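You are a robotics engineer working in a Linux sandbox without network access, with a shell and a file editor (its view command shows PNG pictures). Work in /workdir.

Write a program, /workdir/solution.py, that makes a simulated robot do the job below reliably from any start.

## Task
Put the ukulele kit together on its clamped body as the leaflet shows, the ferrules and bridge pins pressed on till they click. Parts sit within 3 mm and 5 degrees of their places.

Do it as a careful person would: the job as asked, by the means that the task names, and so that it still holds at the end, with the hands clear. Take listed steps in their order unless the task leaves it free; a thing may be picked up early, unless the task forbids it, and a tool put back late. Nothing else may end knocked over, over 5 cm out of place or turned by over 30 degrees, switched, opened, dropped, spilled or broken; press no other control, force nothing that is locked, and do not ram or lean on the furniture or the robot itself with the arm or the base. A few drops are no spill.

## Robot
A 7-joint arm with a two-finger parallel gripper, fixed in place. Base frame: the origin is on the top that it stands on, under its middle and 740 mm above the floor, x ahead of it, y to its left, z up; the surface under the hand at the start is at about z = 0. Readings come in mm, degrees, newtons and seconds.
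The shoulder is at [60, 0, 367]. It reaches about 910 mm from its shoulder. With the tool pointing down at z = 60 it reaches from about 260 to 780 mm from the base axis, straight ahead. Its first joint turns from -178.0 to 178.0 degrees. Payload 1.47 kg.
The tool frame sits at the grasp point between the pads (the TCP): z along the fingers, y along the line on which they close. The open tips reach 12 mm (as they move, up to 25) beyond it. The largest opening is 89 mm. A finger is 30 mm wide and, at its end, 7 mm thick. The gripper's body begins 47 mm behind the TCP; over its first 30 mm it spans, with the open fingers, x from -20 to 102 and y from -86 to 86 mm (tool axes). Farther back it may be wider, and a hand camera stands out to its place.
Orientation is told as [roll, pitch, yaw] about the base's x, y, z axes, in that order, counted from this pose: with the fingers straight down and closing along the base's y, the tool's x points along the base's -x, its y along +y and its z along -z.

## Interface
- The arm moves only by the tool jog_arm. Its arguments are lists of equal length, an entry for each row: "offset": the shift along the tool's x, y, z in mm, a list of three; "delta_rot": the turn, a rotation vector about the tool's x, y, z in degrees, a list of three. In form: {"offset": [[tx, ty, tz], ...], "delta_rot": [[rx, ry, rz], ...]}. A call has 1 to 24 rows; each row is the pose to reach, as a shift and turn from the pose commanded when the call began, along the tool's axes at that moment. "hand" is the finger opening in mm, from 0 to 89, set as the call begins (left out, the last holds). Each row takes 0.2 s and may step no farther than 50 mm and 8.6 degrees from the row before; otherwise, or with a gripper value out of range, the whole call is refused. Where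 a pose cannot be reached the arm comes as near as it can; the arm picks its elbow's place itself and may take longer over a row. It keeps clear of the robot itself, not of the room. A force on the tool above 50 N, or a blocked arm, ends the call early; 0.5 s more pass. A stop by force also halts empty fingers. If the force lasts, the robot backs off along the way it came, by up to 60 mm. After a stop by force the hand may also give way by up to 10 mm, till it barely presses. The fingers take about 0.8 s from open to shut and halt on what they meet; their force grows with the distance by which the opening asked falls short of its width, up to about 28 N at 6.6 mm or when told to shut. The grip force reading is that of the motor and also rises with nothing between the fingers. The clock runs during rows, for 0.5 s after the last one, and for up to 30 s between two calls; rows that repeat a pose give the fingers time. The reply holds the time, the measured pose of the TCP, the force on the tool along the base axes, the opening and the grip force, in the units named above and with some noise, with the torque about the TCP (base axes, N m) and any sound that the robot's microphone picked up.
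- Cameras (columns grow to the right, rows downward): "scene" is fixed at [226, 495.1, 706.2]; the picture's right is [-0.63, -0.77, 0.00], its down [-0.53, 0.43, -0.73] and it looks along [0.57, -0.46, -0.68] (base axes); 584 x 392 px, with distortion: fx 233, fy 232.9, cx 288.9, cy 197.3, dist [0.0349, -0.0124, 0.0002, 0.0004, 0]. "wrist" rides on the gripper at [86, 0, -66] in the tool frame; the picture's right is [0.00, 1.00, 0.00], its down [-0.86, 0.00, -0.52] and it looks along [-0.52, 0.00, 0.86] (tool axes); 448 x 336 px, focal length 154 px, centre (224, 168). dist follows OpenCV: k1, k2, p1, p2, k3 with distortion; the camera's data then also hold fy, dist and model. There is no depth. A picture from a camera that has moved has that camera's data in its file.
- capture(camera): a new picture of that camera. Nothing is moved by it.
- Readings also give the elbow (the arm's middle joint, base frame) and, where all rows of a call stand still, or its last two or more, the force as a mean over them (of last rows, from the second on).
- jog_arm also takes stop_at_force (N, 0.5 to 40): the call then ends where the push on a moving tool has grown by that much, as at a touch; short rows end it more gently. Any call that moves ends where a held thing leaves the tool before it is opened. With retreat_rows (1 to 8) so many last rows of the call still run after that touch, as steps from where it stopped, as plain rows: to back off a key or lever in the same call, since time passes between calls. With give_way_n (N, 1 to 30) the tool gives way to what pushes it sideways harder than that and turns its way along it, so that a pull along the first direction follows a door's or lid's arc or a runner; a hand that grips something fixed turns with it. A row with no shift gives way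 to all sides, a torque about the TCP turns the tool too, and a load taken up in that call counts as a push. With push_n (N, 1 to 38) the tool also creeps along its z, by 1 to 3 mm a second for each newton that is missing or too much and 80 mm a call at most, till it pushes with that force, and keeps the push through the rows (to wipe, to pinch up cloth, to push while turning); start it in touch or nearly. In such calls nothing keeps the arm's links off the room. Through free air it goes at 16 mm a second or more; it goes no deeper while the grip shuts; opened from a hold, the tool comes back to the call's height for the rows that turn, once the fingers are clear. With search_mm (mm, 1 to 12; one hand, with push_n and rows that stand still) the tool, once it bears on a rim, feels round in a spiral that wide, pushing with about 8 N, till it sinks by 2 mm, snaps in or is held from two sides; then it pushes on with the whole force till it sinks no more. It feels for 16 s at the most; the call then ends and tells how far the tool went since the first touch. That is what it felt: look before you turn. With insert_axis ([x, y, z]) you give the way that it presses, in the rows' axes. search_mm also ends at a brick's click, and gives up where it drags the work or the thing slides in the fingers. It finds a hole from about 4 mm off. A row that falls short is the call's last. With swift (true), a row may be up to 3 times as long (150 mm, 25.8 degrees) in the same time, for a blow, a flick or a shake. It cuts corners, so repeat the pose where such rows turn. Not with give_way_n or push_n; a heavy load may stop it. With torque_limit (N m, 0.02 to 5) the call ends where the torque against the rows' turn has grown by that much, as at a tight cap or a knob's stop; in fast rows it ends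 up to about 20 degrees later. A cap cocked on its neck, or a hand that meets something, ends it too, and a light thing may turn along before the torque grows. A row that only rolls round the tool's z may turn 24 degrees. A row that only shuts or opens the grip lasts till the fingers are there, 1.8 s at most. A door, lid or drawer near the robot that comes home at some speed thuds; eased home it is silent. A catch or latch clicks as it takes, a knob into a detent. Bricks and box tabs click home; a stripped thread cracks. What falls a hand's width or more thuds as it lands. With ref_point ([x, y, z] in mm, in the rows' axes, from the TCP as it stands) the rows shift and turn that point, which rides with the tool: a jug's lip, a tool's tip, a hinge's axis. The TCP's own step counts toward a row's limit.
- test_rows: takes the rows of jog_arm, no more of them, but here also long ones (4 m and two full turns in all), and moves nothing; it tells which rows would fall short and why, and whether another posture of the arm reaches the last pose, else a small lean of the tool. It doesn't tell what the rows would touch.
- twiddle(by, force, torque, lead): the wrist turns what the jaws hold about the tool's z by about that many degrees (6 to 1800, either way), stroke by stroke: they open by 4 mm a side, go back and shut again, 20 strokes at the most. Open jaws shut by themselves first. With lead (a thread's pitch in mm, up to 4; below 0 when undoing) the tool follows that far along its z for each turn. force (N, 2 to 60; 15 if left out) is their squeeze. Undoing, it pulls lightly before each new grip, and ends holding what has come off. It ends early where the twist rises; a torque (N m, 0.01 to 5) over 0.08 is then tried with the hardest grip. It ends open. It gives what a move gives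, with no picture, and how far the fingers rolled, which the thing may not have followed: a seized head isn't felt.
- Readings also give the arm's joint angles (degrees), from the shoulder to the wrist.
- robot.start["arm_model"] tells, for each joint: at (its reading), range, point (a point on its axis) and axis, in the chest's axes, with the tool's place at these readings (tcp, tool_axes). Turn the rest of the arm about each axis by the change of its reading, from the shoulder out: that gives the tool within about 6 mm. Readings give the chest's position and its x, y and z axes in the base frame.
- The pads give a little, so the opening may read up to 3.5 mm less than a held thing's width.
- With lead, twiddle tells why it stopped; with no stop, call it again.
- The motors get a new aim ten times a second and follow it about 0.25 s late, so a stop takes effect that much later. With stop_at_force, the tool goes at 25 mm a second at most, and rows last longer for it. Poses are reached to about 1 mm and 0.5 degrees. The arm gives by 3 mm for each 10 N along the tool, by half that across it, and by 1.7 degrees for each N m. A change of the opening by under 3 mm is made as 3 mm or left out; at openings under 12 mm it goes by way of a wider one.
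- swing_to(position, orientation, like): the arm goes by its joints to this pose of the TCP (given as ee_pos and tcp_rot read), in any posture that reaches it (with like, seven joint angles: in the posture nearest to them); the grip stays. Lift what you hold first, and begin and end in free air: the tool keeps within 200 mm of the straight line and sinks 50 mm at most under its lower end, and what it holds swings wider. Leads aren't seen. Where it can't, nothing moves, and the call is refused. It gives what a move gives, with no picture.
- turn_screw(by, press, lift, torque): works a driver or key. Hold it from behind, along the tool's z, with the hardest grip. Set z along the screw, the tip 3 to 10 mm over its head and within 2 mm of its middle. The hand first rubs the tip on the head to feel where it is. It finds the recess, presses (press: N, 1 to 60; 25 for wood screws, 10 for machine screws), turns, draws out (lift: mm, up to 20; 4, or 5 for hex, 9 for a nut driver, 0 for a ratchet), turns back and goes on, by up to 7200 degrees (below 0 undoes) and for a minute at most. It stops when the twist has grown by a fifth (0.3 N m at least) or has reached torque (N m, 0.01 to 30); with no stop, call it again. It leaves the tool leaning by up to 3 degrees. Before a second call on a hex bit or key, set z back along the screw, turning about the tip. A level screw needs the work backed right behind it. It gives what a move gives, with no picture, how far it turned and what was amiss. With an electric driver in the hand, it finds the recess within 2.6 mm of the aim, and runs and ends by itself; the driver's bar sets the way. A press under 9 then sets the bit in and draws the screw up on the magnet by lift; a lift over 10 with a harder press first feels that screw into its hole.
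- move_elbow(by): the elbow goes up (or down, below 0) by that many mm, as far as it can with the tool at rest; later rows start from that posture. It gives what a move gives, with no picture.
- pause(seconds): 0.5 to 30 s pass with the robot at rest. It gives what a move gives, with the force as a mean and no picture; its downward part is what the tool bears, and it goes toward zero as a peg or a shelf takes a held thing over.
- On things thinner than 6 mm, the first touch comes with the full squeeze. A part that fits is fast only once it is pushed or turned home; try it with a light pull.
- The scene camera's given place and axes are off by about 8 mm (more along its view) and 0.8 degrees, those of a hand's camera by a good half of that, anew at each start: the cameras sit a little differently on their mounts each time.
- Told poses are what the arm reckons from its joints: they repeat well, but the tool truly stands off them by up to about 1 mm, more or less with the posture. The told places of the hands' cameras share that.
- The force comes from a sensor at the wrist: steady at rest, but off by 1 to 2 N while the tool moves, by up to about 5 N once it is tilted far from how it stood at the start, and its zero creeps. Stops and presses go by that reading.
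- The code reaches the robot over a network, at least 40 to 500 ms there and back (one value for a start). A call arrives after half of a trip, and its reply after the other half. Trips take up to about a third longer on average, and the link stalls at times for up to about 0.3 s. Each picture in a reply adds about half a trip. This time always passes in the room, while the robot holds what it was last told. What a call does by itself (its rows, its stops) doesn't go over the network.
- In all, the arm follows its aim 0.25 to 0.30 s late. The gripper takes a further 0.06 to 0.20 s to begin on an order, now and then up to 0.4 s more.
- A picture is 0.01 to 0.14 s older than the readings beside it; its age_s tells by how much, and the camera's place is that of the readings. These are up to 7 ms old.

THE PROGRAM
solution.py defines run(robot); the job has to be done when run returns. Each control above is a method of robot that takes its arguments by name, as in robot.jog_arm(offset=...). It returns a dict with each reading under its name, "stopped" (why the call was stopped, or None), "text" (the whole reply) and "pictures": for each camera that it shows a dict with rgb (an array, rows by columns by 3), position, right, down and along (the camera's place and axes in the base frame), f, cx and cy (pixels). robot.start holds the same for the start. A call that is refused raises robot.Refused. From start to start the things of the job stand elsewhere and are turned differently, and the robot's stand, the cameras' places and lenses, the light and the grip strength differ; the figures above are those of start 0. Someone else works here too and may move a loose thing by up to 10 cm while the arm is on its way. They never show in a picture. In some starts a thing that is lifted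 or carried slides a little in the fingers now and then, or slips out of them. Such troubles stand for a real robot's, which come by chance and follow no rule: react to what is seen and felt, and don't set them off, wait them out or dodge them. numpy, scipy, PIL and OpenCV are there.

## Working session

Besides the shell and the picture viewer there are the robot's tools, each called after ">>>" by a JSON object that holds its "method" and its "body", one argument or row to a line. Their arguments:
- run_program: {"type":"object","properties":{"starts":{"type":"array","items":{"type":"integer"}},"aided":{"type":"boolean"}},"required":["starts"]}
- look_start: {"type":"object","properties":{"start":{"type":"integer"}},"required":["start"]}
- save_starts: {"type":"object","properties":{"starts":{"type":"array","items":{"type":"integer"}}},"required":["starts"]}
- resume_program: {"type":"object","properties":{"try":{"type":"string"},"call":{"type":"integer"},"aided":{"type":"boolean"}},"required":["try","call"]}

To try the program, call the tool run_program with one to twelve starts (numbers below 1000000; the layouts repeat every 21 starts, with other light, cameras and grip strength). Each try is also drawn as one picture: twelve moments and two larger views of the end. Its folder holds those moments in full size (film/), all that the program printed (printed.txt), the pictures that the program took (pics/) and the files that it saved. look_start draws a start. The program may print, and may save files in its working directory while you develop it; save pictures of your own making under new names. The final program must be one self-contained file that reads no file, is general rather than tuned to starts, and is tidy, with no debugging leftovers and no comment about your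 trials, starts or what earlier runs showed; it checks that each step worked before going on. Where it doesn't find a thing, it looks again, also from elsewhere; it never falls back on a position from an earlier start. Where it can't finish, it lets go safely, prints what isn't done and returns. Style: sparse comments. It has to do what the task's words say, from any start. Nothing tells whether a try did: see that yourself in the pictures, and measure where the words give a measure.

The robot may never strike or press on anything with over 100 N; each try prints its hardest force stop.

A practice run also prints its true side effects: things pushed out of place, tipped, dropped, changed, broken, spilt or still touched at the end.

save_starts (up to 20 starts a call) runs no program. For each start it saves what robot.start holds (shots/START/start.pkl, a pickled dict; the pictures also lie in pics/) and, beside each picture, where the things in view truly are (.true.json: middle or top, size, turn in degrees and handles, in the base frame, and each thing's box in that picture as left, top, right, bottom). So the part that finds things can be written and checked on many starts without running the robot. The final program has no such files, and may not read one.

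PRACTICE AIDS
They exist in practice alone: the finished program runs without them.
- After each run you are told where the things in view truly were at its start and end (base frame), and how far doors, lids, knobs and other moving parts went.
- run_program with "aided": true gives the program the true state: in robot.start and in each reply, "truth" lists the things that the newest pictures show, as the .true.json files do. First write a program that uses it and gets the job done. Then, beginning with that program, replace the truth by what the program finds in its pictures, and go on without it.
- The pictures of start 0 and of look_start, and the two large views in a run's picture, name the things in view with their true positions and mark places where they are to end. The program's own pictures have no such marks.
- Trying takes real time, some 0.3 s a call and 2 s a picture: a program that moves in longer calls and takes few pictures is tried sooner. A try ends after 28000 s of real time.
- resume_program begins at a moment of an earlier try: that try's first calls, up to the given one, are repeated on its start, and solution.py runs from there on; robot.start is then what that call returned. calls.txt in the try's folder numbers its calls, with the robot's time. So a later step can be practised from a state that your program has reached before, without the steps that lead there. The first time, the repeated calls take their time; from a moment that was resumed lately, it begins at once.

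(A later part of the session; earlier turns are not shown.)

```bash
cd /workdir && cat src/p5_job.py
```

```text
# ---------------------------------------------------------------- the bench

# Behind the jig stand the leaflet, leaning back, a mug and the wall.
LEAFLET_ROOM = [box((-440, 178), (0, 200), (-20, 300), at(0, 175, -66) @ turn(X * -27))]
BACKDROP = [box((370, 520), (280, 430), (-66, 34)), box((-1000, 1000), (430, 600), (-66, 1200))]
SURVEY_SPOTS = [(270, 40), (-120, -50), (-400, -30), (80, -170), (-280, -210), (-560, -90), (420, -120), (0, 130)]


class Bench:
    """Knows where things are, and looks for them."""

    def __init__(self, robot):
        self.robot = robot
        self.arm = Arm(robot)
        self.where = {}
        self.stock = {}
        self.trail = defaultdict(list)
        self.hunches = defaultdict(list)
        self.blanks = []
        self.lifted = set()
        self.fixtures = KEEP_OUT
        self.load = []

    @property
    def body(self):
        return self.pose_of("body")

    def thing(self, name):
        """The part as it lies, and its pose."""
        if name in self.stock:
            part, slot = self.stock[name]
            return part, self.pose_of(HOLDER.name) @ slot
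        return self.where[name]

    def pose_of(self, name):
        return self.thing(name)[1]

    def forget(self, name, place):
        self.where.pop(name, None)
        self.stock.pop(name, None)
        self.trail[name].append(place)

    def known(self, without=None):
        return [name for name in [*self.where, *(self.stock if HOLDER.name in self.where else ())] if name != without]

    def boxes_of(self, name):
        part, pose = self.thing(name)
        return moved(pose, part.boxes)

    def centre_of(self, name):
        part, pose = self.thing(name)
        return apply(pose, middle_of(part))

    def solids(self, without=None):
        return [b for name in self.known(without) for b in self.boxes_of(name)]

    def obstacles(self, without=None):
        unmeasured = "body" in self.where and LEAFLET.name not in self.where
        return self.solids(without) + self.fixtures + (moved(self.body, LEAFLET_ROOM) if unmeasured else [])

    def points(self):
        hand = hand_cloud(self.arm.width)
        return np.r_[hand, cloud(self.load)] if self.load else hand

    def travel(self, goal):
        self.arm.travel(goal, self.obstacles(), self.points())

    def lookalikes(self, name):
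        return [b for other in self.known(name) if self.thing(other)[0].name in FALLEN for b in self.boxes_of(other)]

    def screened(self, views, name, margin=0.0):
        """The views, told what may hide the named thing."""
        halos = grown(self.lookalikes(name), margin) if margin else []
        for view in views:
            load = moved(view.tool, grown(self.load, 2)) if view.hand else []
            view.blockers = view.hand + load + self.solids(name) + halos + OWN_BOXES
        return views

    def visit(self, options, room=10.0):
        """Goes to the cheapest of the (cost, tool pose) options that is clear and within reach."""
        here, boxes, points = self.arm.here(), self.obstacles(), self.points()
        ranked = sorted(((cost + strain(pose) + abs(polar(pose)[3] - here[3]) / 200, k)
                         for k, (cost, pose) in enumerate(options)))
        clear = (options[k][1] for cost, k in ranked if cost < np.inf and clearance(boxes, points, options[k][1]) > room)
        poses = []
        for pose in itertools.islice(clear, 12):
            poses.append(pose)
            if self.try_travel(pose):
                return True
        if poses:
            self.arm.unwind()
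        return any(self.try_travel(pose) for pose in poses)

    def try_travel(self, goal):
        try:
            if self.arm.can_follow(self.arm.route(goal, self.obstacles(), self.points())):
                self.travel(goal)
                return True
        except Unreachable:
            note("  unreachable", polar(goal).round())  #DEV
        return False

    def overlook(self, target, distance, earlier=(), pitch=12):
        """A picture of the target from about that far, and from another side than the earlier ones."""
        options, mount = [], self.arm.mount
        screens = OWN_BOXES + (moved(self.body, BODY.boxes) if "body" in self.where else [])
        around = target + 6 * Z + np.pad(disc(distance / 8, 6), ((0, 0), (0, 1)))
        for yaw, lean in itertools.product(range(0, 360, 20), (25, 12, 0, -15, -30)):
            tool = at(yaw=yaw) @ turn(Y * lean) @ DOWN
            tool[:3, 3] = target - apply(tool @ mount, distance * unit(np.array([0, -0.25, 1])))
            eye = apply(tool, mount[:3, 3])
            alike = sum(np.exp(-np.sum((eye - view.pose[:3, 3]) ** 2) / (0.6 * distance) ** 2) for view in earlier)
            options.append((abs(lean - pitch) / 15 + 6 * hidden_by(screens, eye, around).mean() + 4 * alike, tool))
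        return [self.arm.look()] if self.visit(options, min(25, distance / 12)) else []

    def look_round(self, target, distance, count):
        views = []
        for _ in range(count):
            views += self.overlook(target, distance, views)
        return views

    def find_body(self):
        views = [View(self.robot.start["pictures"]["scene"])]
        for spot in ((330, 0), (300, -350), (300, 350), None):
            for _, pose in candidates(BODY, views, at(350, 0, BODY.lies_at), (500, 850), cell=3, count=3, margin=12):
                fit = refine(BODY.edges, views, pose, (10, 10, 5, 0.5, 0.5, 5))
                if fit.share > 0.7 and fit.count > 100:
                    self.note_body(at(*fit.pose[:2, 3], BODY.lies_at, yaw_of(fit.pose)))
                    return
            if spot:
                views = (self.overlook(np.array([*spot, 0.0]), 480)
                         or [View(self.robot.capture(camera="scene")["pictures"]["scene"])])
        raise Trouble("the ukulele's body was not found")

    def note_body(self, pose):
        self.where["body"] = BODY, pose
        self.fixtures = KEEP_OUT + moved(pose, JIG + BACKDROP)

    def calibrate(self):
        """Measures how the hand camera sits on its mount, from views of the body all round."""
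        middle = polar(self.body @ at(40, 0, 125) @ DOWN)
        middle[1] = np.clip(middle[1], 250, 620)
        rolls = [(50, 0), (115, 25), (180, 0), (180, -25), (245, 25), (310, 0)]
        views = []
        for roll, pitch in rolls[::1 if self.arm.here()[3] < 180 else -1]:
            options = [(k, at(z=rise) @ unpolar([*middle[:3], roll + aside, 0, pitch * share]))
                       for k, (share, rise, aside) in enumerate(itertools.product((1, 0.5), (0, 40), (0, -20, 20)))]
            if self.visit(options, 15):
                views.append(self.arm.look())
        if len(views) < 3:
            raise Trouble("the body could not be seen from enough sides")
        rough = self.body
        for view in self.screened(views, "body"):
            _, guess = candidates(BODY, [view], self.body, (200, 140), count=1)[0]
            fit = refine(BODY.edges, [view], guess, (8, 8, 5, 0.5, 0.5, 3), WIDE)
            if fit.share > 0.7:
                rough = at(*fit.pose[:2, 3], BODY.lies_at, yaw_of(fit.pose))
                break
        fit = refine(BODY.edges, views, rough, (8, 8, 0.6, 0.15, 0.15, 3), (12, 10) + WIDE, calibrate=True)
        if fit.share < 0.7:
            raise Trouble("the hand camera could not be calibrated")
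        self.note_body(levelled(fit.pose))
        self.arm.correction = fit.correction
        note("calibrated", fit.share, delta(np.eye(4), fit.correction), fit.pose[:3, 3], yaw_of(fit.pose))  #DEV

    def find_leaflet(self):
        """Measures where the leaflet stands, since what is dropped may roll up to its foot."""
        views = self.look_round(apply(self.body, (-130, 190, -65)), 330, 2)
        frame = self.body @ at(-130, 215, -BODY.lies_at)
        for _, pose in candidates(LEAFLET, views, frame, (380, 110), cell=4, count=3, margin=20) if views else ():
            facing = at(0, 15, 0, 180 * (pose[:3, 1] @ frame[:3, 1] < 0)) @ at(y=-15)
            fit = refine(LEAFLET.edges, self.screened(views, LEAFLET.name), pose @ facing, (15, 15, 0.5, 0.3, 0.1, 5), (12,) + WIDE)
            note("leaflet", fit.share, fit.count, delta(self.body, fit.pose)); keep("leaflet", views, body=self.body)  #DEV
            if fit.share > 0.8 and fit.count > 60 and gap(fit.pose, frame)[1] < 20:
                self.where[LEAFLET.name] = LEAFLET, fit.pose
                return

    def fit_large(self, part, views, guess, reaches):
        """(lie, fit) of a large part. Once it has been lifted, it may lie face down."""
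        lies = [part] + ([FACE_DOWN[part.name]] if part.name in self.lifted & FACE_DOWN.keys() else [])
        fits = [(lie, measure(lie, views, guess, reaches, middle_of(part))) for lie in lies]
        return max(fits, key=lambda option: option[1].count * (option[1].share - 0.5))

    def spot(self, part, views, centre, half, heights):
        """Looks for a large part in that region of the views. Notes where it is, or a hunch if in doubt."""
        middle, best = middle_of(part), (0, None)
        for height in heights:
            frame = at(*centre[:2], height, yaw_of(self.body))
            look = part._replace(tone="carving") if part is ROSETTE and height > BODY.lies_at else part
            for score, pose in candidates(look, self.screened(views, part.name), frame, half):
                seeing = [v for v in views if v.sees(apply(pose, part.edges["point"])).mean() > 0.4]
                seeing = sorted(seeing, key=lambda v: -np.linalg.norm(v.pose[:3, 3] - pose[:3, 3]))
                if score < 0.25 or not seeing:
                    continue
                for flip, slide in itertools.product((0, 180), (0, -4, 4) if part is FRETBOARD else (0,)):
                    guess = pose @ at(*middle, flip) @ at(*(slide * X - middle))
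                    _, fit = self.fit_large(part, seeing if len(heights) > 1 else seeing[-1:], guess, (5, 4) + FINE)
                    if fit.share > 0.6 and score + fit.share > best[0]:
                        spin = carving_angle(seeing[-1], fit.pose) if part is ROSETTE else 0
                        best = score + fit.share, fit.pose @ at(yaw=spin)
            if best[0] > 1.55:
                break
        note("spot", part.name, best[0] and (round(best[0], 2), best[1][:3, 3], round(yaw_of(best[1])), round(tilt_of(best[1]))))  #DEV
        if best[0] > 1.3:
            self.where[part.name] = part, best[1]
        elif best[0]:
            self.hunches[part.name].append(best)
        return best[0] > 1.3

    def follow_hunch(self, part):
        """Takes a closer look at the latest hunch, unless it has had one."""
        places = [apply(pose, middle_of(part)) for _, pose in self.hunches[part.name]]
        fresh = len(distinct(places, 60)) > len(distinct(places[:-1], 60))
        return fresh and self.look_near(part, places[-1], part.lies_at)

    def survey(self, parts):
        """Looks over the table, from more places while something is missing."""
        views, centre = [], apply(self.body, (-80, 0, 0))
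        for count, (x, y) in enumerate(SURVEY_SPOTS):
            views += self.overlook(apply(self.body, (x, y, -65)), 360)
            if count >= 2:
                parts = [part for part in parts if not self.spot(part, views, centre, (640, 400), [part.lies_at])
                         and not self.follow_hunch(part)]
                if not parts:
                    return True
        return False

    def look_near(self, part, centre, height):
        """Looks for a large part round the centre: at that height first, and then on anything."""
        distance = 230 + length_of(part) / 5
        heights = [height] + [level + depth_of(part) for level in (0, 13, 65.7)]
        views = self.overlook(centre, distance)
        if views and self.spot(part, views, centre, (140, 140), [height]) and tilt_of(self.pose_of(part.name)) < 1:
            return True
        for further in (0, 90):
            views += self.overlook(centre, distance + further, views)
            keep("large" + part.name, views, centre=centre)  #DEV
            if views and self.spot(part, views, centre, (140 + further,) * 2, heights):
                return True
        return False

    def find_large(self, part):
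        self.search_for(part)
        if part.name in self.lifted:
            views = self.look_round(self.centre_of(part.name), 120 + length_of(part) / 4, 2)
            if views:
                lie, fit = self.fit_large(part, self.screened(views, part.name), self.pose_of(part.name), (4,) + FINE)
                note("face", lie is part, fit.share, fit.count, fit.pose[:3, 3], tilt_of(fit.pose)); keep("face" + part.name, views, pose=fit.pose)  #DEV
                if fit.share > 0.6:
                    self.where[part.name] = lie, fit.pose

    def search_for(self, part):
        """Looks for a large part where it was last, and then all over."""
        name, height = part.name, part.lies_at
        self.hunches[name] = []
        if name in self.where:
            self.trail[name].append(self.centre_of(name))
            height = self.pose_of(name)[2, 3]
        if self.trail[name] and self.look_near(part, self.trail[name][-1], height):
            return
        if self.survey([part]) and self.look_near(part, self.centre_of(name), part.lies_at):
            return
        hunches = [(merit - 0.15 * self.blanks_at(apply(pose, middle_of(part)), 40), pose)
                   for merit, pose in self.hunches[name]]
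        merit, pose = max(hunches, key=lambda hunch: hunch[0], default=(0, None))
        if merit < 0.9:
            raise Missing(f"the {name} was not found")
        self.where[name] = part, pose

    def blanks_at(self, place, within):
        return sum(np.linalg.norm(place - blank) < within for blank in self.blanks)

    def sightings(self, name, part, views, centre, half):
        """Free places where something small of the part's tone lies, the clearest and nearest first."""
        boxes, found, levels = self.obstacles(name), [], [0]
        for top in sorted(b.pose[2, 3] + b.half[2] for b in boxes if min(b.half[:2]) > 14):
            if levels[-1] + 2.5 < top < 78:
                levels.append(top)
        self.screened(views, name, 2)
        for level, height in itertools.product(levels, (4, 14) if part is PIN else (4,)):
            score = specks(part.tone, views, at(*centre[:2], level + height), (half, half)) - (height > 4) * 0.05
            rows, columns = np.nonzero((score > 0.1) & (score == cv2.dilate(score, np.ones((7, 7)))))
            places = np.c_[centre[0] - half + 2 * columns, centre[1] - half + 2 * rows, level + 4 + 0 * rows]
            borne = box_distance(boxes, places - 5 * Z) < 1 if level else True
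            borne &= np.linalg.norm(places - self.body[:3, 3], axis=1) > 24
            possible = borne & (box_distance(boxes + grown(self.lookalikes(name), 1.5), places) > 1.2)
            merit = score[rows, columns] - np.linalg.norm(places[:, :2] - centre[:2], axis=1) / 2000
            found += zip(merit[possible], places[possible])
        return distinct([place for _, place in sorted(found, key=lambda f: -f[0])], 6)

    def ways_to_lie(self, part, views, place):
        """Yields (lie, rough pose) for each way that the small part can lie at the place."""
        for slot in IN_HOLDER[part.name] if HOLDER.name in self.where else ():
            pose = self.pose_of(HOLDER.name) @ slot
            if np.hypot(*(pose[:2, 3] - place[:2])) < 6 + length_of(part) / 2:
                yield part, pose
        for lie in [part] + [lies[part.name] for lies in (FALLEN, UPSIDE_DOWN) if part.name in lies]:
            middle, frame = lie.boxes[0].pose[:3, 3] * (1, 1, 0), at(*place[:2], place[2] - 4 + depth_of(lie))
            if length_of(part) > 30:
                lower = at(z=-depth_of(lie) / 2)
                start = inv(lower) @ candidates(lie, views, lower @ frame, (40, 40), 1, 1, 5)[0][1]
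                yield from ((lie, start @ at(*middle, yaw) @ at(*-middle)) for yaw in (0, -6, 6))
            else:
                yield from ((lie, frame @ at(yaw=yaw) @ at(*-middle)) for yaw in range(0, lie.symmetry, 20))

    def make_out(self, name, part, views, place):
        """Fits the small part at the place: (merit, (lie, pose)) of the best way for it to lie."""
        best, others = (0, None), self.lookalikes(name)
        for _ in range(2):
            start = place
            for lie, guess in self.ways_to_lie(part, views, start):
                middle = lie.boxes[0].pose[:3, 3]
                fit = refine(lie.edges, views, guess, LEVEL, (4,) + FINE, middle * (1, 1, 0))
                centre = apply(fit.pose, middle)
                contrasts = np.array([view.contrast(lie.edges, fit.pose, lie.tone) for view in views])
                if (contrasts > 0.18).sum() > 1 and box_distance(others, centre[None])[0] > 2:
                    merit = (fit.share + fit.close + np.nanmean(contrasts)) / 3 - 0.04 * self.blanks_at(centre, 12)
                    if DEV.get("verbose"): note("      ", lie is part, lie is UPSIDE_DOWN.get(part.name), round(yaw_of(fit.pose)), round(merit, 2), round(fit.share, 2), round(fit.close, 2), contrasts)  #DEV
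                    if merit > best[0]:
                        best, place = (merit, (lie, levelled(fit.pose))), np.r_[centre[:2], place[2]]
            if not 0.4 < best[0] < 0.72 or np.linalg.norm(place - start) < 1.5:
                break
        note("make out", place, best[0], best[1] and (best[1][0] is part, best[1][0] is UPSIDE_DOWN.get(part.name), best[1][1][:3, 3], round(yaw_of(best[1][1]))), truth_near(place)); keep("small" + part.name, views, place=start, truth=truth_near(place))  #DEV
        return best

    def places_for(self, name, part):
        """Yields lists of places where the stray part may be: along its trail first, and then all over."""
        trail = distinct([place * (1, 1, 0) for place in self.trail[name][::-1]], 120)[:2]
        spots = sorted((apply(self.body, (x, y, -65)) for x, y in SURVEY_SPOTS), key=lambda s: np.linalg.norm(s - trail[0]))
        if self.trail[name][-1][2] < 21:
            yield [trail[0] + 4 * Z]
        for centre, distance in [*itertools.product(trail, (220, 300)), *itertools.product(spots, (300,))]:
            if DEV.get("short") and not any(centre is t for t in trail): break  #DEV
            views = self.look_round(centre, distance, 2)
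            places = self.sightings(name, part, views, centre, 0.8 * distance) if views else []
            note("sightings", centre, np.array(places[:5]).round().tolist()); keep("wide" + name, views, centre=centre, boxes=[tuple(b) for b in self.obstacles(name)])  #DEV
            yield places[:5]

    def find_small(self, name, part):
        if name in self.where:
            self.forget(name, self.centre_of(name))
        tried, best = [], (0.53, None)
        for count, places in enumerate(self.places_for(name, part)):
            for place in places:
                if best[0] < 0.68 and all(np.linalg.norm(place - other) > 14 for other in tried):
                    tried.append(place)
                    views = self.look_round(place, 140, 3)
                    for near in self.sightings(name, part, views, place, 24)[:3] if views else ():
                        if best[0] < 0.68:
                            best = max(best, self.make_out(name, part, views, near), key=lambda option: option[0])
            if best[0] > 0.68 - 0.05 * count and best[1]:
                break
        if best[1] is None:
            raise Missing(f"the {name} was not found")
        self.where[name] = best[1]
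```

```bash
cd /workdir && head -c 29000 src/p6_job.py
```

```text
# ---------------------------------------------------------------- the job

LEANS = range(-44, 53, 4)
TRIAL_SHIFTS = [(0, 0), (-1.1, 0), (1.1, 0), (0, 1.1), (0, -1.1), (0, 0), (-2.2, 0), (2.2, 0), (-1.3, 1.5), (1.3, -1.5)]
NECK_SHIFTS = [(-0.5, 0), (-1, 0.6), (-1, -0.6), (-1.8, 0)]
ATTEMPTS, LIFT = 6, 20
Choice = namedtuple("Choice", "cost grip tool spin way")


def sideways(tool, x, y, z=0.0):
    """The tool pose shifted level along its own x and y, and up."""
    along_y = unit(tool[:3, 1] * (1, 1, 0))
    return at(*(x * np.cross(Z, along_y) + y * along_y + z * Z)) @ tool


def opening_for(grip):
    return min(89.0, max(grip.width + 10, 14))


def tools_for(grips):
    """(cost, grip, tool pose in the part's frame) for each way to apply the grips. A shallow bite slips off."""
    options = []
    for grip in grips:
        for lean in grip.leans[:1] if grip.leans else LEANS:
            tool, overhang = tool_for(grip, lean)
            if overhang <= (0.6 * grip.depth if grip.depth > 0 else 2.5):
                shallow = np.clip(overhang + 3.8 - grip.depth, 0, overhang) * (grip.depth > 0)
                options.append((grip.cost + abs(lean) / 6 + 2 * shallow, grip, tool))
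    return options


class Job(Bench):
    def __init__(self, robot):
        super().__init__(robot)
        self.done = set()
        self.held = self.pinch = None
        self.missed, self.barred = [], []

    def seat(self, step):
        return self.pose_of(step.base) @ step.seat

    # ------------------------------------------------------------ taking a part

    def choose(self, name, grips, seat=None, planned=()):
        """The way to take the part that best suits where it lies and, if given, its seat."""
        (part, pose), options = self.thing(name), []
        for cost, grip, tool in tools_for(grips):
            placing = 0 if seat is None else strain(seat @ tool)
            for spin in range(0, 360, part.symmetry):
                pick = pose @ at(yaw=spin) @ tool
                total = cost + placing + strain(pick) + 0.5 * (spin == part.symmetry == 180)
                if total < np.inf and all(gap(pick, other)[0] > 12 or gap(pick, other)[1] > 6 for other in self.barred):
                    roll = abs(polar(pick)[3] - (180 if seat is None else polar(seat @ tool)[3]))
                    again = sum(gap(pick, other)[0] < 15 and abs(pick[:3, 1] @ other[:3, 1]) > 0.8 for other in self.missed)
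                    total += min(strain(sideways(pick, -60, 0, 30)), 2) / 4 + roll / 400 + 2 * again
                    options.append((total, grip, tool, spin))
        boxes, best = self.obstacles(name) + list(planned), Choice(np.inf, None, None, 0, Z)
        for total, grip, tool, spin in sorted(options, key=lambda option: option[0]):
            if total >= best.cost:
                break
            hand, pick = hand_cloud(opening_for(grip)), pose @ at(yaw=spin) @ tool
            slanted = name not in self.stock and pick[2, 2] > -0.87
            for way in [Z] + [pick[:3, 2] / pick[2, 2]] * int(slanted):
                ends = [at(*3 * way) @ pick, at(*LIFT * way) @ pick] + ([] if seat is None else [at(z=3) @ seat @ tool])
                if all(clearance(boxes, hand, end) > 1.2 for end in ends):
                    room = min(clearance(boxes, hand[hand[:, 2] < -25], end) for end in ends)
                    cost = total + 12 * ramp(room, 12, 3)
                    if room > 3 and cost < best.cost and self.arm.can_reach([pick, ends[1]], opening_for(grip)):
                        best = Choice(cost, grip, tool, spin, way)
        if best.grip: note("choose", round(best[0], 2), tuple(best.grip), best.spin, polar(pose @ at(yaw=best.spin) @ best.tool).round(), seat is None or polar(seat @ best.tool).round(), "" if best.way is Z else "slant")  #DEV
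        return best

    def peek(self, hover, x, y):
        """A picture from beside the hover pose."""
        shifts = itertools.product((1, 0.6, 0.3), (8, 40, 80), (1, -1) if y else (1,))
        options = [(k / 2, sideways(hover, x * share, y * side, rise)) for k, (share, rise, side) in enumerate(shifts)]
        return [self.arm.look()] if self.visit(options, 6) else []

    def sight(self, name, grip, tool, way):
        """Hovers over the part and measures it from close by."""
        anchor, views = HOLDER.name if name in self.stock else name, []
        for _ in range(3):
            part, pose = self.thing(name)
            hover, pinch = at(*(grip.depth + 14) * way) @ pose @ tool, apply(pose, (grip.x, grip.y, 0))
            if not views:
                eye = apply(hover, self.arm.mount[:3, 3]) - pinch
                views = self.peek(hover, -np.hypot(*eye[:2]) * (0.4 if length_of(part) > 150 else 0.9), 0)
            try:
                self.travel(hover)
            except Unreachable:
                self.barred.append(pose @ tool)
                raise
            views.append(self.arm.look())
            model, before = self.where[anchor]
            fit = measure(model, self.screened(views, anchor), before, (4,) + FINE, apply(inv(before), pinch))
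            note("source", fit.share, views[-1].contrast(model.edges, fit.pose, model.tone), fit.count, delta(before, fit.pose), fit.pose[:3, 3]); keep(name + "_src", views, source=fit.pose, item=pose)  #DEV
            stray = model.name in FALLEN
            if (fit.share < 0.4 or views[-1].contrast(model.edges, fit.pose, model.tone) < 0.1 if stray else
                    fit.share < 0.6 or support(model.edges, views[-1:], fit.pose) < 0.5):
                self.blanks.append(pinch)
                raise Moved(f"the {anchor} is not where it was")
            spin = wrap(yaw_of(before) - yaw_of(fit.pose)) if model.symmetry < 30 else 0
            if model is ROSETTE:
                spin = carving_angle(views[0], fit.pose)
            self.where[anchor] = model, fit.pose @ at(yaw=spin)
            if gap(self.pose_of(name), pose)[0] < 4:
                break
        pose = self.pose_of(name)
        if name in self.stock:
            spread = (0.5, 0.5, 0.1, 0.1, 0.1, 0.01 if part.symmetry < 180 else 0.5)
            fit = refine(part.edges, self.screened(views, name), pose, spread)
            note("item", fit.share, fit.count, support(part.edges, views[-1:], fit.pose), delta(pose, fit.pose))  #DEV
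            if fit.share < 0.5 or support(part.edges, views[-1:], fit.pose) < 0.4:
                self.forget(name, pose[:3, 3])
                raise Trouble(f"the {name} is not in the holder")
            pose = levelled(fit.pose)
        return pose

    def pick(self, name, choice):
        """Takes the part and lifts it."""
        arm, (_, grip, tool, spin, way) = self.arm, choice
        if grip is None:
            raise Unreachable(f"the {name} cannot be reached")
        known = self.stock if name in self.stock else self.where
        part, place = known[name]
        known[name] = part, place @ at(yaw=spin)
        arm.fingers(opening_for(grip))
        pose = self.sight(name, grip, tool, way)
        arm.settle(at(*(grip.depth + 5) * way) @ pose @ tool, within=0.5, hop=6)
        arm.nudge(pose @ tool, 2, stop_at_force=7)
        if arm.pose[2, 3] > (pose @ tool)[2, 3] + 0.35 and not arm.reading["stopped"]:
            arm.nudge(pose @ tool, 0.5, stop_at_force=5)
        note("at", delta(pose @ tool, arm.pose), arm.force)  #DEV
        if gap(arm.pose, pose @ tool)[0] > 2.2:
            (self.missed if arm.reading["stopped"] else self.barred).append(pose @ tool)
            raise Moved(f"the fingers could not get down to the {name}")
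        if part is FALLEN.get(part.name) and depth_of(part) - grip.depth < 1 and arm.touch(4, 2):
            note("floor", self.tip_level() + depth_of(part) - pose[2, 3], arm.force)  #DEV
            pose = at(*pose[:2, 3], self.tip_level() + depth_of(part), yaw_of(pose))
        arm.fingers(0)
        note("closed", arm.width, arm.reading["gripper_force"], arm.force)  #DEV
        if abs(arm.width - grip.width) > 2.5:
            self.missed.append(pose @ tool)
            self.blanks.append(apply(pose, (grip.x, grip.y, 0)))
            raise Moved(f"the fingers did not get hold of the {name}")
        held = inv(arm.pose) @ pose
        held[1, 3] -= apply(held, (grip.x, grip.y, 0))[1]
        self.forget(name, pose[:3, 3])
        self.lifted.add(name)
        self.pinch = apply(held, (grip.x, grip.y, -grip.depth / 2))
        self.hold(part, held)
        arm.grasp = arm.width
        arm.shift(LIFT * way, 3)

    def hold(self, part, held):
        self.held, self.load = held, moved(held, part.boxes)

    def release(self):
        self.arm.grasp, self.held, self.load = None, None, []
        self.arm.fingers(min(89, max(self.arm.width + 8, 14)))
        self.arm.shift((0, 0, 18), 5)

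    def put_down(self, name, part, lean=None):
        """Sets the held part on a free piece of the table. With a lean it is let go tilted, and tips over."""
        arm, boxes, points, options = self.arm, self.obstacles(), self.points(), []
        spots = apply(self.body, [(x, y, -60) for x in range(-480, 401, 30) for y in range(-180, 151, 30)])
        dx, dy, _ = (spots - SHOULDER).T
        costs = (120 / np.clip(box_distance(boxes, spots), 1, 120) + np.abs(np.hypot(dx, dy) - 480) / 120
                 + 2 * ramp(np.abs(np.degrees(np.arctan2(dy, dx))), 50, 80)
                 + np.linalg.norm(spots - arm.pose[:3, 3], axis=1) / 600
                 + sum(np.linalg.norm(spots - before, axis=1) < 70 for before in self.trail[name]) / 2)
        attitude = inv(self.held) if lean is None else turn(Y * lean) @ DOWN @ at(*-self.pinch)
        regrips = [self.held @ tool_for(grip, *(grip.leans or [0])[:1])[0] for grip in part.grips[:2] if lean is None]
        for k, yaw in itertools.product(np.argsort(costs)[:30], ALL_ROUND):
            tool = at(*spots[k], yaw) @ attitude
            tool[2, 3] += 14 - apply(tool, points)[:, 2].min()
            if box_distance(boxes, apply(tool, [-170 * Z, -247 * Z])).min() > 90:
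                options.append((costs[k] + sum(min(strain(tool @ regrip), 3) for regrip in regrips), tool))
        if not self.visit(options, 10):
            raise Trouble(f"there is no room to set the {name} down")
        arm.shift((0, 0, -6), 3, stop_at_force=4)
        arm.touch(18)
        arm.shift((0, 0, 0.5))
        pose = arm.pose @ self.held
        note("put down", polar(arm.pose).round(), pose[:3, 3])  #DEV
        self.trail[name].append(apply(pose, middle_of(part)))
        self.release()

    def stand_on_rim(self, name, part):
        """Stands the held part at the soundboard's edge, where the leaning fingers have room below it."""
        arm = self.arm
        self.hold(part, self.held @ side_lie(part))
        below = depth_of(part) + apply(inv(self.held), (-15, 0, tip_depth(arm.width)))[2]
        inset = below / np.tan(np.radians(tilt_of(self.held @ DOWN))) - np.max(part.outline, 0)[0] - 1.5
        places = self.body @ np.array(body_rims()) @ at(-inset, 0, depth_of(part))
        hovers = [self.above(place, 22) for place in places]
        others, points = self.obstacles("body"), self.points()
        if not self.visit([(strain(at(z=-22) @ hover), hover) for hover in hovers
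                           if clearance(others, points, at(z=-22) @ hover) > 5], 3):
            raise Trouble(f"there is no room to stand the {name} up")
        arm.settle(at(z=-18) @ arm.aim, self.held[:3, 3], 0.4)
        keep("fold1" + part.name, [arm.look()], held=self.held)  #DEV
        arm.touch(9, 2)
        pose = levelled(arm.pose @ self.held)
        note("stand", inset, polar(arm.pose).round(), pose[2, 3] - places[0][2, 3], arm.force)  #DEV
        self.release()
        self.where[name] = part, at(*pose[:2, 3], places[0][2, 3], yaw_of(pose))

    def swing_path(self, lean):
        """The tool's poses, in the frame of the soundboard's edge, that turn the held pin upright."""
        stages = [(angle, lean) for angle in np.arange(lean, 90.1, 7.5)]
        stages += [(90, less) for less in np.arange(lean - 7.5, -0.1, -7.5)]
        grasp = inv(self.held @ at(*PIN_PIVOT))
        path = [at(yaw=180) @ at(*-apply(turn(Y * angle), PIN_CONTACT) - 6 * Z) @ turn(Y * lean) @ grasp
                for angle, lean in stages]
        return path + [at(-1) @ path[-1]]

    def swing_upright(self):
        """Bears the held pin against the side of the clamped body, so that it turns between the pads."""
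        arm, pivot = self.arm, self.held @ at(*PIN_PIVOT)
        others, points = self.obstacles("body"), self.points()
        for lean in (45, 37.5, 30):
            path = self.swing_path(lean)
            hover = at(2.5, 0, 14) @ path[0]
            rims = [(max(strain(rim @ pose) for pose in path[::3]), rim) for rim in self.body @ np.array(body_rims())]
            if self.visit([(cost, rim @ hover) for cost, rim in rims if cost < np.inf
                           and all(clearance(others, points, rim @ pose) > 5 for pose in path[::3])], 3):
                break
        else:
            raise Trouble("there is no room to turn the pin upright")
        rim = arm.aim @ inv(hover)
        arm.settle(rim @ hover, hop=5)
        arm.nudge(rim @ at(2.5) @ path[0], 2)
        note("fold", lean, polar(arm.pose).round(), arm.reading["joint angles"], arm.force, rim[:3, 0])  #DEV
        arm.force_along([rim @ pose for pose in path])
        self.hold(PIN, pivot @ turn(Y * 90) @ at(*-PIN_PIVOT) @ side_lie(PIN))
        self.pinch = pivot[:3, 3]
        arm.line(rim @ at(5) @ path[-1], 2)
        arm.shift((0, 0, 22), 4)
        arm.shift(-9 * rim[:3, 0])

    def stands_in_hand(self, step):
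        """Whether the swung pin has come upright. If so, reckons its yaw so that the hand has room at its seat."""
        before = self.held
        if self.in_hand(step.part, self.arm.look(), np.arange(-90, 26, 5)) < 0.55 or gap(before, self.held)[1] > 28:
            return False
        boxes, hand, options = self.obstacles(), hand_cloud(self.arm.width + 8), []
        for yaw in range(0, 360, 15):
            tool = at(z=3) @ self.seat(step) @ inv(self.held @ at(yaw=yaw))
            options.append((strain(tool) + 3 * ramp(clearance(boxes, hand, tool), 2.5, 0), yaw))
        self.hold(step.part, self.held @ at(yaw=min(options)[1]))
        return True

    def find(self, step):
        self.arm.fingers(89)
        if step.name in self.lifted and LEAFLET.name not in self.where:
            self.find_leaflet()
        if step.name in self.stock:
            self.find_large(HOLDER)
        elif step.part.name in FALLEN:
            self.find_small(step.name, step.part)
        else:
            self.find_large(step.part)

    def fetch(self, step, search):
        """Gets the part into the hand, held as its seat needs it."""
        name, part = step.name, step.part
        search = search or name not in self.stock or HOLDER.name not in self.where
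        for count in range(7):
            if search:
                self.find(step)
            lie, search = self.thing(name)[0], True
            choice = self.choose(name, lie.grips, self.seat(step) if lie is part else None)
            if choice.cost > (1e3 if count else 8):
                spare = self.choose(name, any_grips(lie))
                if spare.cost + 4 < choice.cost:
                    self.pick(name, spare)
                    self.put_down(name, lie)
                    continue
            self.pick(name, choice)
            if lie is part:
                return
            if part is NUT or part is SADDLE:
                self.stand_on_rim(name, part)
                search = False
            elif choice.grip.leans:
                self.put_down(name, lie, choice.grip.leans[1])
            else:
                self.swing_upright()
                if self.stands_in_hand(step):
                    return
                self.put_down(name, part)
        raise Trouble(f"the {name} could not be taken the right way up")

    # ------------------------------------------------------------ putting it in

    def sight_frame(self):
        """A frame at the pinch, with z along the camera's line of sight and y along the pads' travel."""
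        sight = self.pinch - self.arm.mount[:3, 3]
        return at(*self.pinch) @ turn(Y * np.degrees(np.arctan2(sight[0], sight[2])))

    def in_hand(self, part, view, swings=()):
        """Measures how the part has slid along the pads. A small one shows that only across the line of sight."""
        frame, length, swung = self.sight_frame(), length_of(part), len(swings) > 0
        group, start, view.blockers = placed(inv(frame) @ self.held, part.edges), view.tool @ frame, view.hand
        spread = ((0.8, 0.3, 0.02, 0.3, 4 if swung else 0.7, 0.3) if length < 60 else
                  (0.5, 0.5, 0.5, 0.6, 0.7, 0.6) if length < 150 else (0.6, 0.5, 0.6, 0.7, 1.5, 0.7))
        fit = refine(group, [view], start, spread)
        if fit.share < 0.8 or swung:
            slides = itertools.product(np.arange(-5, 5.1, 1 if length < 150 else 1.25),
                                       (0,) if length < 60 else np.arange(-5, 5.1, 2.5),
                                       swings if swung else np.arange(-10, 10.1, 2 if length > 150 else 5) if length > 60 else (0,))
            guesses = [(np.linalg.norm([x, z, swing / 4]), start @ at(x, 0, z) @ turn(Y * swing)) for x, z, swing in slides]
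            guesses.sort(key=lambda g: g[0] / 100 - support(group, [view], g[1], 1.1))
            for _, guess in guesses[:3]:
                other = refine(group, [view], guess, spread)
                if other.share > max(fit.share + (0.2 if length < 30 and not swung else 0.08), 0.6):
                    fit = other
        note("in hand", fit.share, fit.count, delta(start, fit.pose)); keep(part.name + "_hand", [view], before=self.held, pinch=self.pinch)  #DEV
        # Edges behind the part can draw the fit away from it; then less of its tone lies within the outline.
        strayed = view.contrast(group, fit.pose, part.tone) < view.contrast(group, start, part.tone) - 0.12
        needed = max(0.45, min(support(group, [view], start) + 0.2, 0.8) * (part is PIN and not swung))
        if strayed: note("  strayed")  #DEV
        if fit.share > needed and not strayed:
            self.hold(part, frame @ inv(start) @ fit.pose @ inv(frame) @ self.held)
            if part is ROSETTE:
                self.hold(part, self.held @ at(yaw=carving_angle(view, view.tool @ self.held)))
        return fit.share

    def above(self, seat, height):
        return at(z=height) @ seat @ inv(self.held)

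    def proud(self, seat):
        return (self.arm.pose @ self.held)[2, 3] - seat[2, 3]

    def aim_at_seat(self, step):
        """Hovers over the seat and measures it and the held part in the same picture."""
        views = self.peek(self.above(self.seat(step), step.entry + 12), *step.peek)
        if views:
            self.in_hand(step.part, views[0])
        self.travel(self.above(self.seat(step), step.entry + 12))
        views.append(self.arm.look())
        if self.in_hand(step.part, views[-1]) < 0.45 and length_of(step.part) > 60:
            raise Trouble(f"the {step.name} has shifted too far in the fingers")
        base, spread, pivot = self.pose_of(step.base), (1.5, 1.5, 0.7, 0.1, 0.1, 0.3), step.seat[:3, 3]
        fit = refine(step.socket, self.screened(views, step.base), base, spread, pivot=pivot)
        if fit.share < 0.72:
            fit = max([fit] + [refine(step.socket, views, base @ at(x, y), spread, pivot=pivot) for x, y in disc(2.5, 6)[1:]],
                      key=lambda other: other.share)
        note("socket", fit.share, fit.count, fit.doubt[:3], delta(base @ step.seat, fit.pose @ step.seat)); keep(step.name + "_sock", views, held=self.held, base=fit.pose)  #DEV
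        return (fit.pose if fit.share > 0.55 else base) @ step.seat

    def gauge(self, step, seat):
        """Touches the part down beside its socket, to feel the slide that the camera cannot see."""
        arm, start = self.arm, self.above(seat, step.entry + 5)
        aside = (sideways(start, *step.rim) - start)[:3, 3]
        arm.line(at(*aside * np.sign(aside @ seat[:3, 0] + 0.01)) @ start, 4)
        if not arm.touch(11, 2.5):
            raise Trouble(f"the {step.name} is not held as it should be")
        error = self.proud(seat) - step.entry
        note("gauge", error, arm.force)  #DEV
        up, sight, noise = arm.pose[2, :3], self.sight_frame()[:3, 2], np.clip(error, -0.6, 0.8)
        self.hold(step.part, at(*-noise * up - (error - noise) * sight / (up @ sight)) @ self.held)
        arm.shift((0, 0, 6), 3)

    def lower(self, step, seat):
        """Lowers the part in stages, yielding to side forces; False if it does not go in."""
        arm = self.arm
        arm.wait()
        free, clicks = arm.force, arm.clicks
        left, aside, stalls = step.entry + 2.5, seat[:3, 3] - (arm.pose @ self.held)[:3, 3], 0
        for stage in range(14):
            goal = seat.copy()
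            goal[:3, 3] = (arm.pose @ self.held)[:3, 3] + (*aside[:2], -min(8, left + 4))
            arm.nudge(goal @ inv(self.held), 0.8, stop_at_force=3 if step.clicks or not stage else 8)
            arm.wait()
            if length_of(step.part) > 150:
                self.in_hand(step.part, arm.look())
            before, left = left, self.proud(seat)
            note("down", delta(seat, arm.pose @ self.held), (arm.force - free) @ seat[:3, :3])  #DEV
            stalls += 2 if step.part is NECK and left > step.entry - 1.2 else before - left < 1
            if left < 1.4 or stalls == 2 or step.clicks and before - left < 6.5:
                break
            force = (arm.force - free) * (1, 1, 0)
            aside = np.clip(force / 6, -0.5, 0.5) * (np.linalg.norm(force) > 0.6)
        if step.clicks and left > 1.4:
            travel = arm.push(6 if step.part is PIN else 9, free)
            if step.part is PIN and (travel > 0.7 or self.proud(seat) < step.loose) and arm.clicks == clicks:
                arm.push(19, free)
        astray = np.hypot(*(arm.pose @ self.held - seat)[:2, 3]) > 2.6
        return self.proud(seat) < step.loose and not astray or arm.clicks > clicks

    def trial_seats(self, part, seat):
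        """The places to try in turn. Each miss tips the neck or the rosette in the fingers, so they get few."""
        if part is NECK:
            return [seat @ at(x, y) for x, y in NECK_SHIFTS]
        return [sideways(self.above(seat, 0), x - 0.5 * (part is FERRULE), y) @ self.held
                for x, y in TRIAL_SHIFTS[:3 if part is ROSETTE else None]]

    def insert(self, step):
        arm, seat = self.arm, self.aim_at_seat(step)
        if step.rim:
            self.gauge(step, seat)
        for target in self.trial_seats(step.part, seat):
            arm.settle(self.above(target, step.entry + 2.5), self.held[:3, 3])
            note("settled", delta(seat, target)[:2], delta(at(z=step.entry + 2.5) @ seat, arm.pose @ self.held))  #DEV
            if self.lower(step, target):
                self.release()
                self.where[step.name] = step.part, seat
                return
            arm.shift((0, 0, step.entry + 8 - self.proud(seat)), 2)
            self.in_hand(step.part, arm.look())
        raise Trouble(f"the {step.name} would not go in")

    def press(self, step, clicks):
        """Pushes the part home with the fingertips, and checks its height."""
        arm, seat = self.arm, self.pose_of(step.name)
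        arm.fingers(step.presses[0].width)
        hover = at(z=10) @ seat
        if not self.visit([(cost * 1.5, hover @ tool) for cost, _, tool in tools_for(step.presses)], 0.3):
            raise Trouble(f"the {step.name} cannot be pressed")
        arm.settle(arm.aim, (0, 0, 25), 0.35 if step.clicks else 1, 5)
        arm.wait()
        free = arm.force
        arm.touch(14)
        for force in (30, 38) if step.clicks else (6, 22):
            arm.push(force, free)
            height = self.tip_level() - seat[2, 3] + step.presses[0].depth
            note("press", force, arm.width, height)  #DEV
            if (arm.clicks > clicks or height < -3) if step.clicks else height < 1.5:
                break
        if step.part is FERRULE:
            arm.fingers(16)
        arm.shift((0, 0, 45), 9)
        if step.clicks and arm.clicks == clicks:
            raise Trouble(f"the {step.name} did not click")
        if not step.clicks and not -3.5 < height < 2:
            raise Trouble(f"the {step.name} does not sit flush")

    def tip_level(self):
        return apply(self.arm.pose, [(x, 0, tip_depth(self.arm.width)) for x in (15, -15)])[:, 2].min()

    def in_place(self, step, views):
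        """Whether the views show the part in its seat; if so, notes just where."""
        part, seat = step.part, self.seat(step)
        spread = (1, 1, 0.3, 0.1, 0.1, 0.01 if part.symmetry < 180 else 0.5)
        fit = max((refine(part.edges, self.screened(views, step.name), at(z=rise) @ seat, spread)
                   for rise in ((0, 3, 6) if part is PIN else (0,))), key=lambda other: other.share)
        spin = carving_angle(views[-1], fit.pose) if part is ROSETTE else 0
        note("in place", step.name, fit.share, fit.count, delta(seat, fit.pose), spin); keep(step.name + "_done", views, seat=seat)  #DEV
        if fit.share < 0.55:
            return False
        fits = np.hypot(*(fit.pose - seat)[:2, 3]) < 2.3 and abs(spin + wrap(yaw_of(fit.pose) - yaw_of(seat))) < 3.5
        yaw = yaw_of(seat if part is NECK else fit.pose) + spin
        self.where[step.name] = part, seat if step.clicks and fits else at(*fit.pose[:3, 3], yaw)
        return fits

    def inspect(self, step):
        self.arm.fingers(89)
        views = self.look_round(apply(self.seat(step), middle_of(step.part)), 150 + length_of(step.part) / 3, 2)
        return bool(views) and (self.in_place(step, views) or self.in_place(step, views[:1]))

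    def free_hand(self, step):
        """After a mishap: sets down what is still held, and draws the hand back."""
        arm = self.arm
        for _ in range(2):
            if arm.grasp:
                try:
                    arm.shift((0, 0, step.entry + 15), 4)
                    self.put_down(step.name, step.part)
                except Trouble as trouble:
                    note("free hand:", trouble)  #DEV
                    continue
        if arm.grasp:
            arm.touch(arm.pose[2, 3])
        if self.held is not None:
            self.trail[step.name].append(apply(arm.pose @ self.held, middle_of(step.part)))
        self.release()

    def secure(self, step, clicks):
        """Presses the seated part home and checks it."""
        if not (step.clicks and self.arm.clicks > clicks):
            self.press(step, clicks)
        if not step.clicks:
            self.arm.wait()
            if not (self.in_place(step, [self.arm.look()]) or self.inspect(step)):
                raise Trouble(f"the {step.name} is not in its place")
            if (self.pose_of(step.name) - self.seat(step))[2, 3] > 1.4:
                raise Trouble(f"the {step.name} stands proud")
        if step.name in ("neck", "ferrule 4"):
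            self.true_up()

    def true_up(self):
        """The neck has some play in its dovetail. Measures where the head lies, and draws it into line."""
        arm, seat, head = self.arm, self.body @ NECK_SEAT, np.array([-243, 0, HEAD_TOP])
        for count in range(3):
            arm.fingers(89)
            views = self.screened(self.overlook(apply(seat, head), 150), NECK.name)
            fits = [refine(HEAD, views, seat @ at(y=y), (1.5, 2, 0.7, 0.1, 0.1, 0.5), pivot=head)
                    for y in (0, -3, 3, -6, 6) if views]
            fit = max(fits, key=lambda other: other.share, default=None)
            if fit is None or fit.share < 0.6:
                return
            aside = apply(inv(seat) @ fit.pose, head)[1]
            note("head", fit.share, fit.count, delta(seat @ at(*head), fit.pose @ at(*head)), truth_neck(seat))  #DEV
            self.where[NECK.name] = NECK, seat @ at(yaw=np.degrees(aside / head[0]))
            if abs(aside) < 1.2 or count == 2:
                return
            arm.fingers(50)
            hover = at(z=24) @ seat @ at(y=-0.6 * aside * count)
            if self.visit([(cost, hover @ tool) for cost, _, tool in tools_for(NECK_PINCH)], 5):
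                arm.settle(at(z=-24) @ arm.aim)
                arm.fingers(0)
                self.release()

    def near_seat(self, step):
        places = [self.centre_of(step.name)] if step.name in self.where else self.trail[step.name][-1:]
        return any(np.linalg.norm(place - apply(self.seat(step), middle_of(step.part))) < 50 for place in places)

    def take_out(self, step):
        self.pick(step.name, self.choose(step.name, step.part.grips))
        self.arm.shift((0, 0, step.entry), 3)
        self.put_down(step.name, step.part)
```

```bash
cd /workdir && tail -c +29001 src/p6_job.py
```

```text
    def fit_part(self, step):
        """Fits one part. After a mishap it looks where the part is now, and goes on from there."""
        clicks, troubles, presses = self.arm.clicks, [], 0
        self.missed, self.barred, self.blanks = [], [], []
        while len(troubles) < ATTEMPTS and sum(isinstance(trouble, Missing) for trouble in troubles) < 2:
            try:
                seated = bool(troubles) and self.near_seat(step) and self.inspect(step)
                if seated and presses == 2:
                    self.take_out(step)
                if not seated or presses == 2:
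                    presses = 0
                    self.fetch(step, search=bool(troubles) and isinstance(troubles[-1], (Moved, Unreachable)))
                    self.insert(step)
                presses += 1
                return self.secure(step, clicks)
            except Trouble as trouble:
                note("TROUBLE", trouble); print(step.name, "-", trouble)  #DEV
                troubles.append(trouble)
                self.free_hand(step)
        raise troubles[-1]

    def prepare(self, steps):
        self.arm.shift((0, 0, max(0, 330 - self.arm.pose[2, 3])))
        self.find_body()
        self.calibrate()
        self.survey([NECK, FRETBOARD, BRIDGE, ROSETTE, HOLDER])
        for name, boxes in RESTS.items():
            if name in self.where:
                self.fixtures = self.fixtures + moved(self.pose_of(name), boxes)
        slots = {name: iter(poses) for name, poses in IN_HOLDER.items()}
        self.stock = {step.name: (step.part, next(slots[step.part.name])) for step in steps if step.part.name in slots}

    def make_room(self, steps):
        """Moves those large parts aside that the growing ukulele would shut in."""
        seats, planned = {"body": self.body}, []
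        for step in steps:
            name, grips = step.name, any_grips(step.part)
            later = self.choose(name, grips, planned=planned) if planned and name in self.where else None
            if later and later.cost > 15 and (now := self.choose(name, grips)).cost + 6 < later.cost:
                try:
                    self.pick(name, now)
                    self.put_down(name, step.part)
                except Trouble as trouble:
                    note("TROUBLE", trouble)  #DEV
                    self.free_hand(step)
                with contextlib.suppress(Trouble):
                    self.find(step)
            seats[name] = seats[step.base] @ step.seat
            planned += moved(seats[name], grown(step.part.boxes, 1))

    def assemble(self, steps):
        for step in steps:
            if ONLY and step.name not in ONLY: continue  #DEV
            note("=====", step.name, self.arm.reading["time_s"]); DEV.update(step=step.name, job=self)  #DEV
            self.fit_part(step)
            self.done.add(step.name)

    def check_over(self, steps):
        """Looks once more at the loose parts that nothing covers, and fits again what has shifted."""
        if ONLY: return  #DEV
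        note("=====", "check", self.arm.reading["time_s"])  #DEV
        bases = {step.base for step in steps}
        shifted = [step for step in steps if not step.clicks and step.name not in bases and not self.inspect(step)]
        self.done -= {step.name for step in shifted}
        self.assemble(shifted)
        self.true_up()

    def withdraw(self):
        self.arm.fingers(89)
        self.arm.shift((0, 0, max(0, 260 - self.arm.pose[2, 3])))


def run(robot):
    job, steps = Job(robot), leaflet()
    try:
        job.prepare(steps)
        note("=====", "room", job.arm.reading["time_s"])  #DEV
        job.make_room(steps)
        job.assemble(steps)
        job.check_over(steps)
    except Trouble as trouble:
        print(f"Stopped: {trouble}.")
    with contextlib.suppress(Trouble):
        job.withdraw()
    undone = [step.name for step in steps if step.name not in job.done]
    print(f"Not done: {', '.join(undone)}." if undone else "The ukulele is put together.")
```

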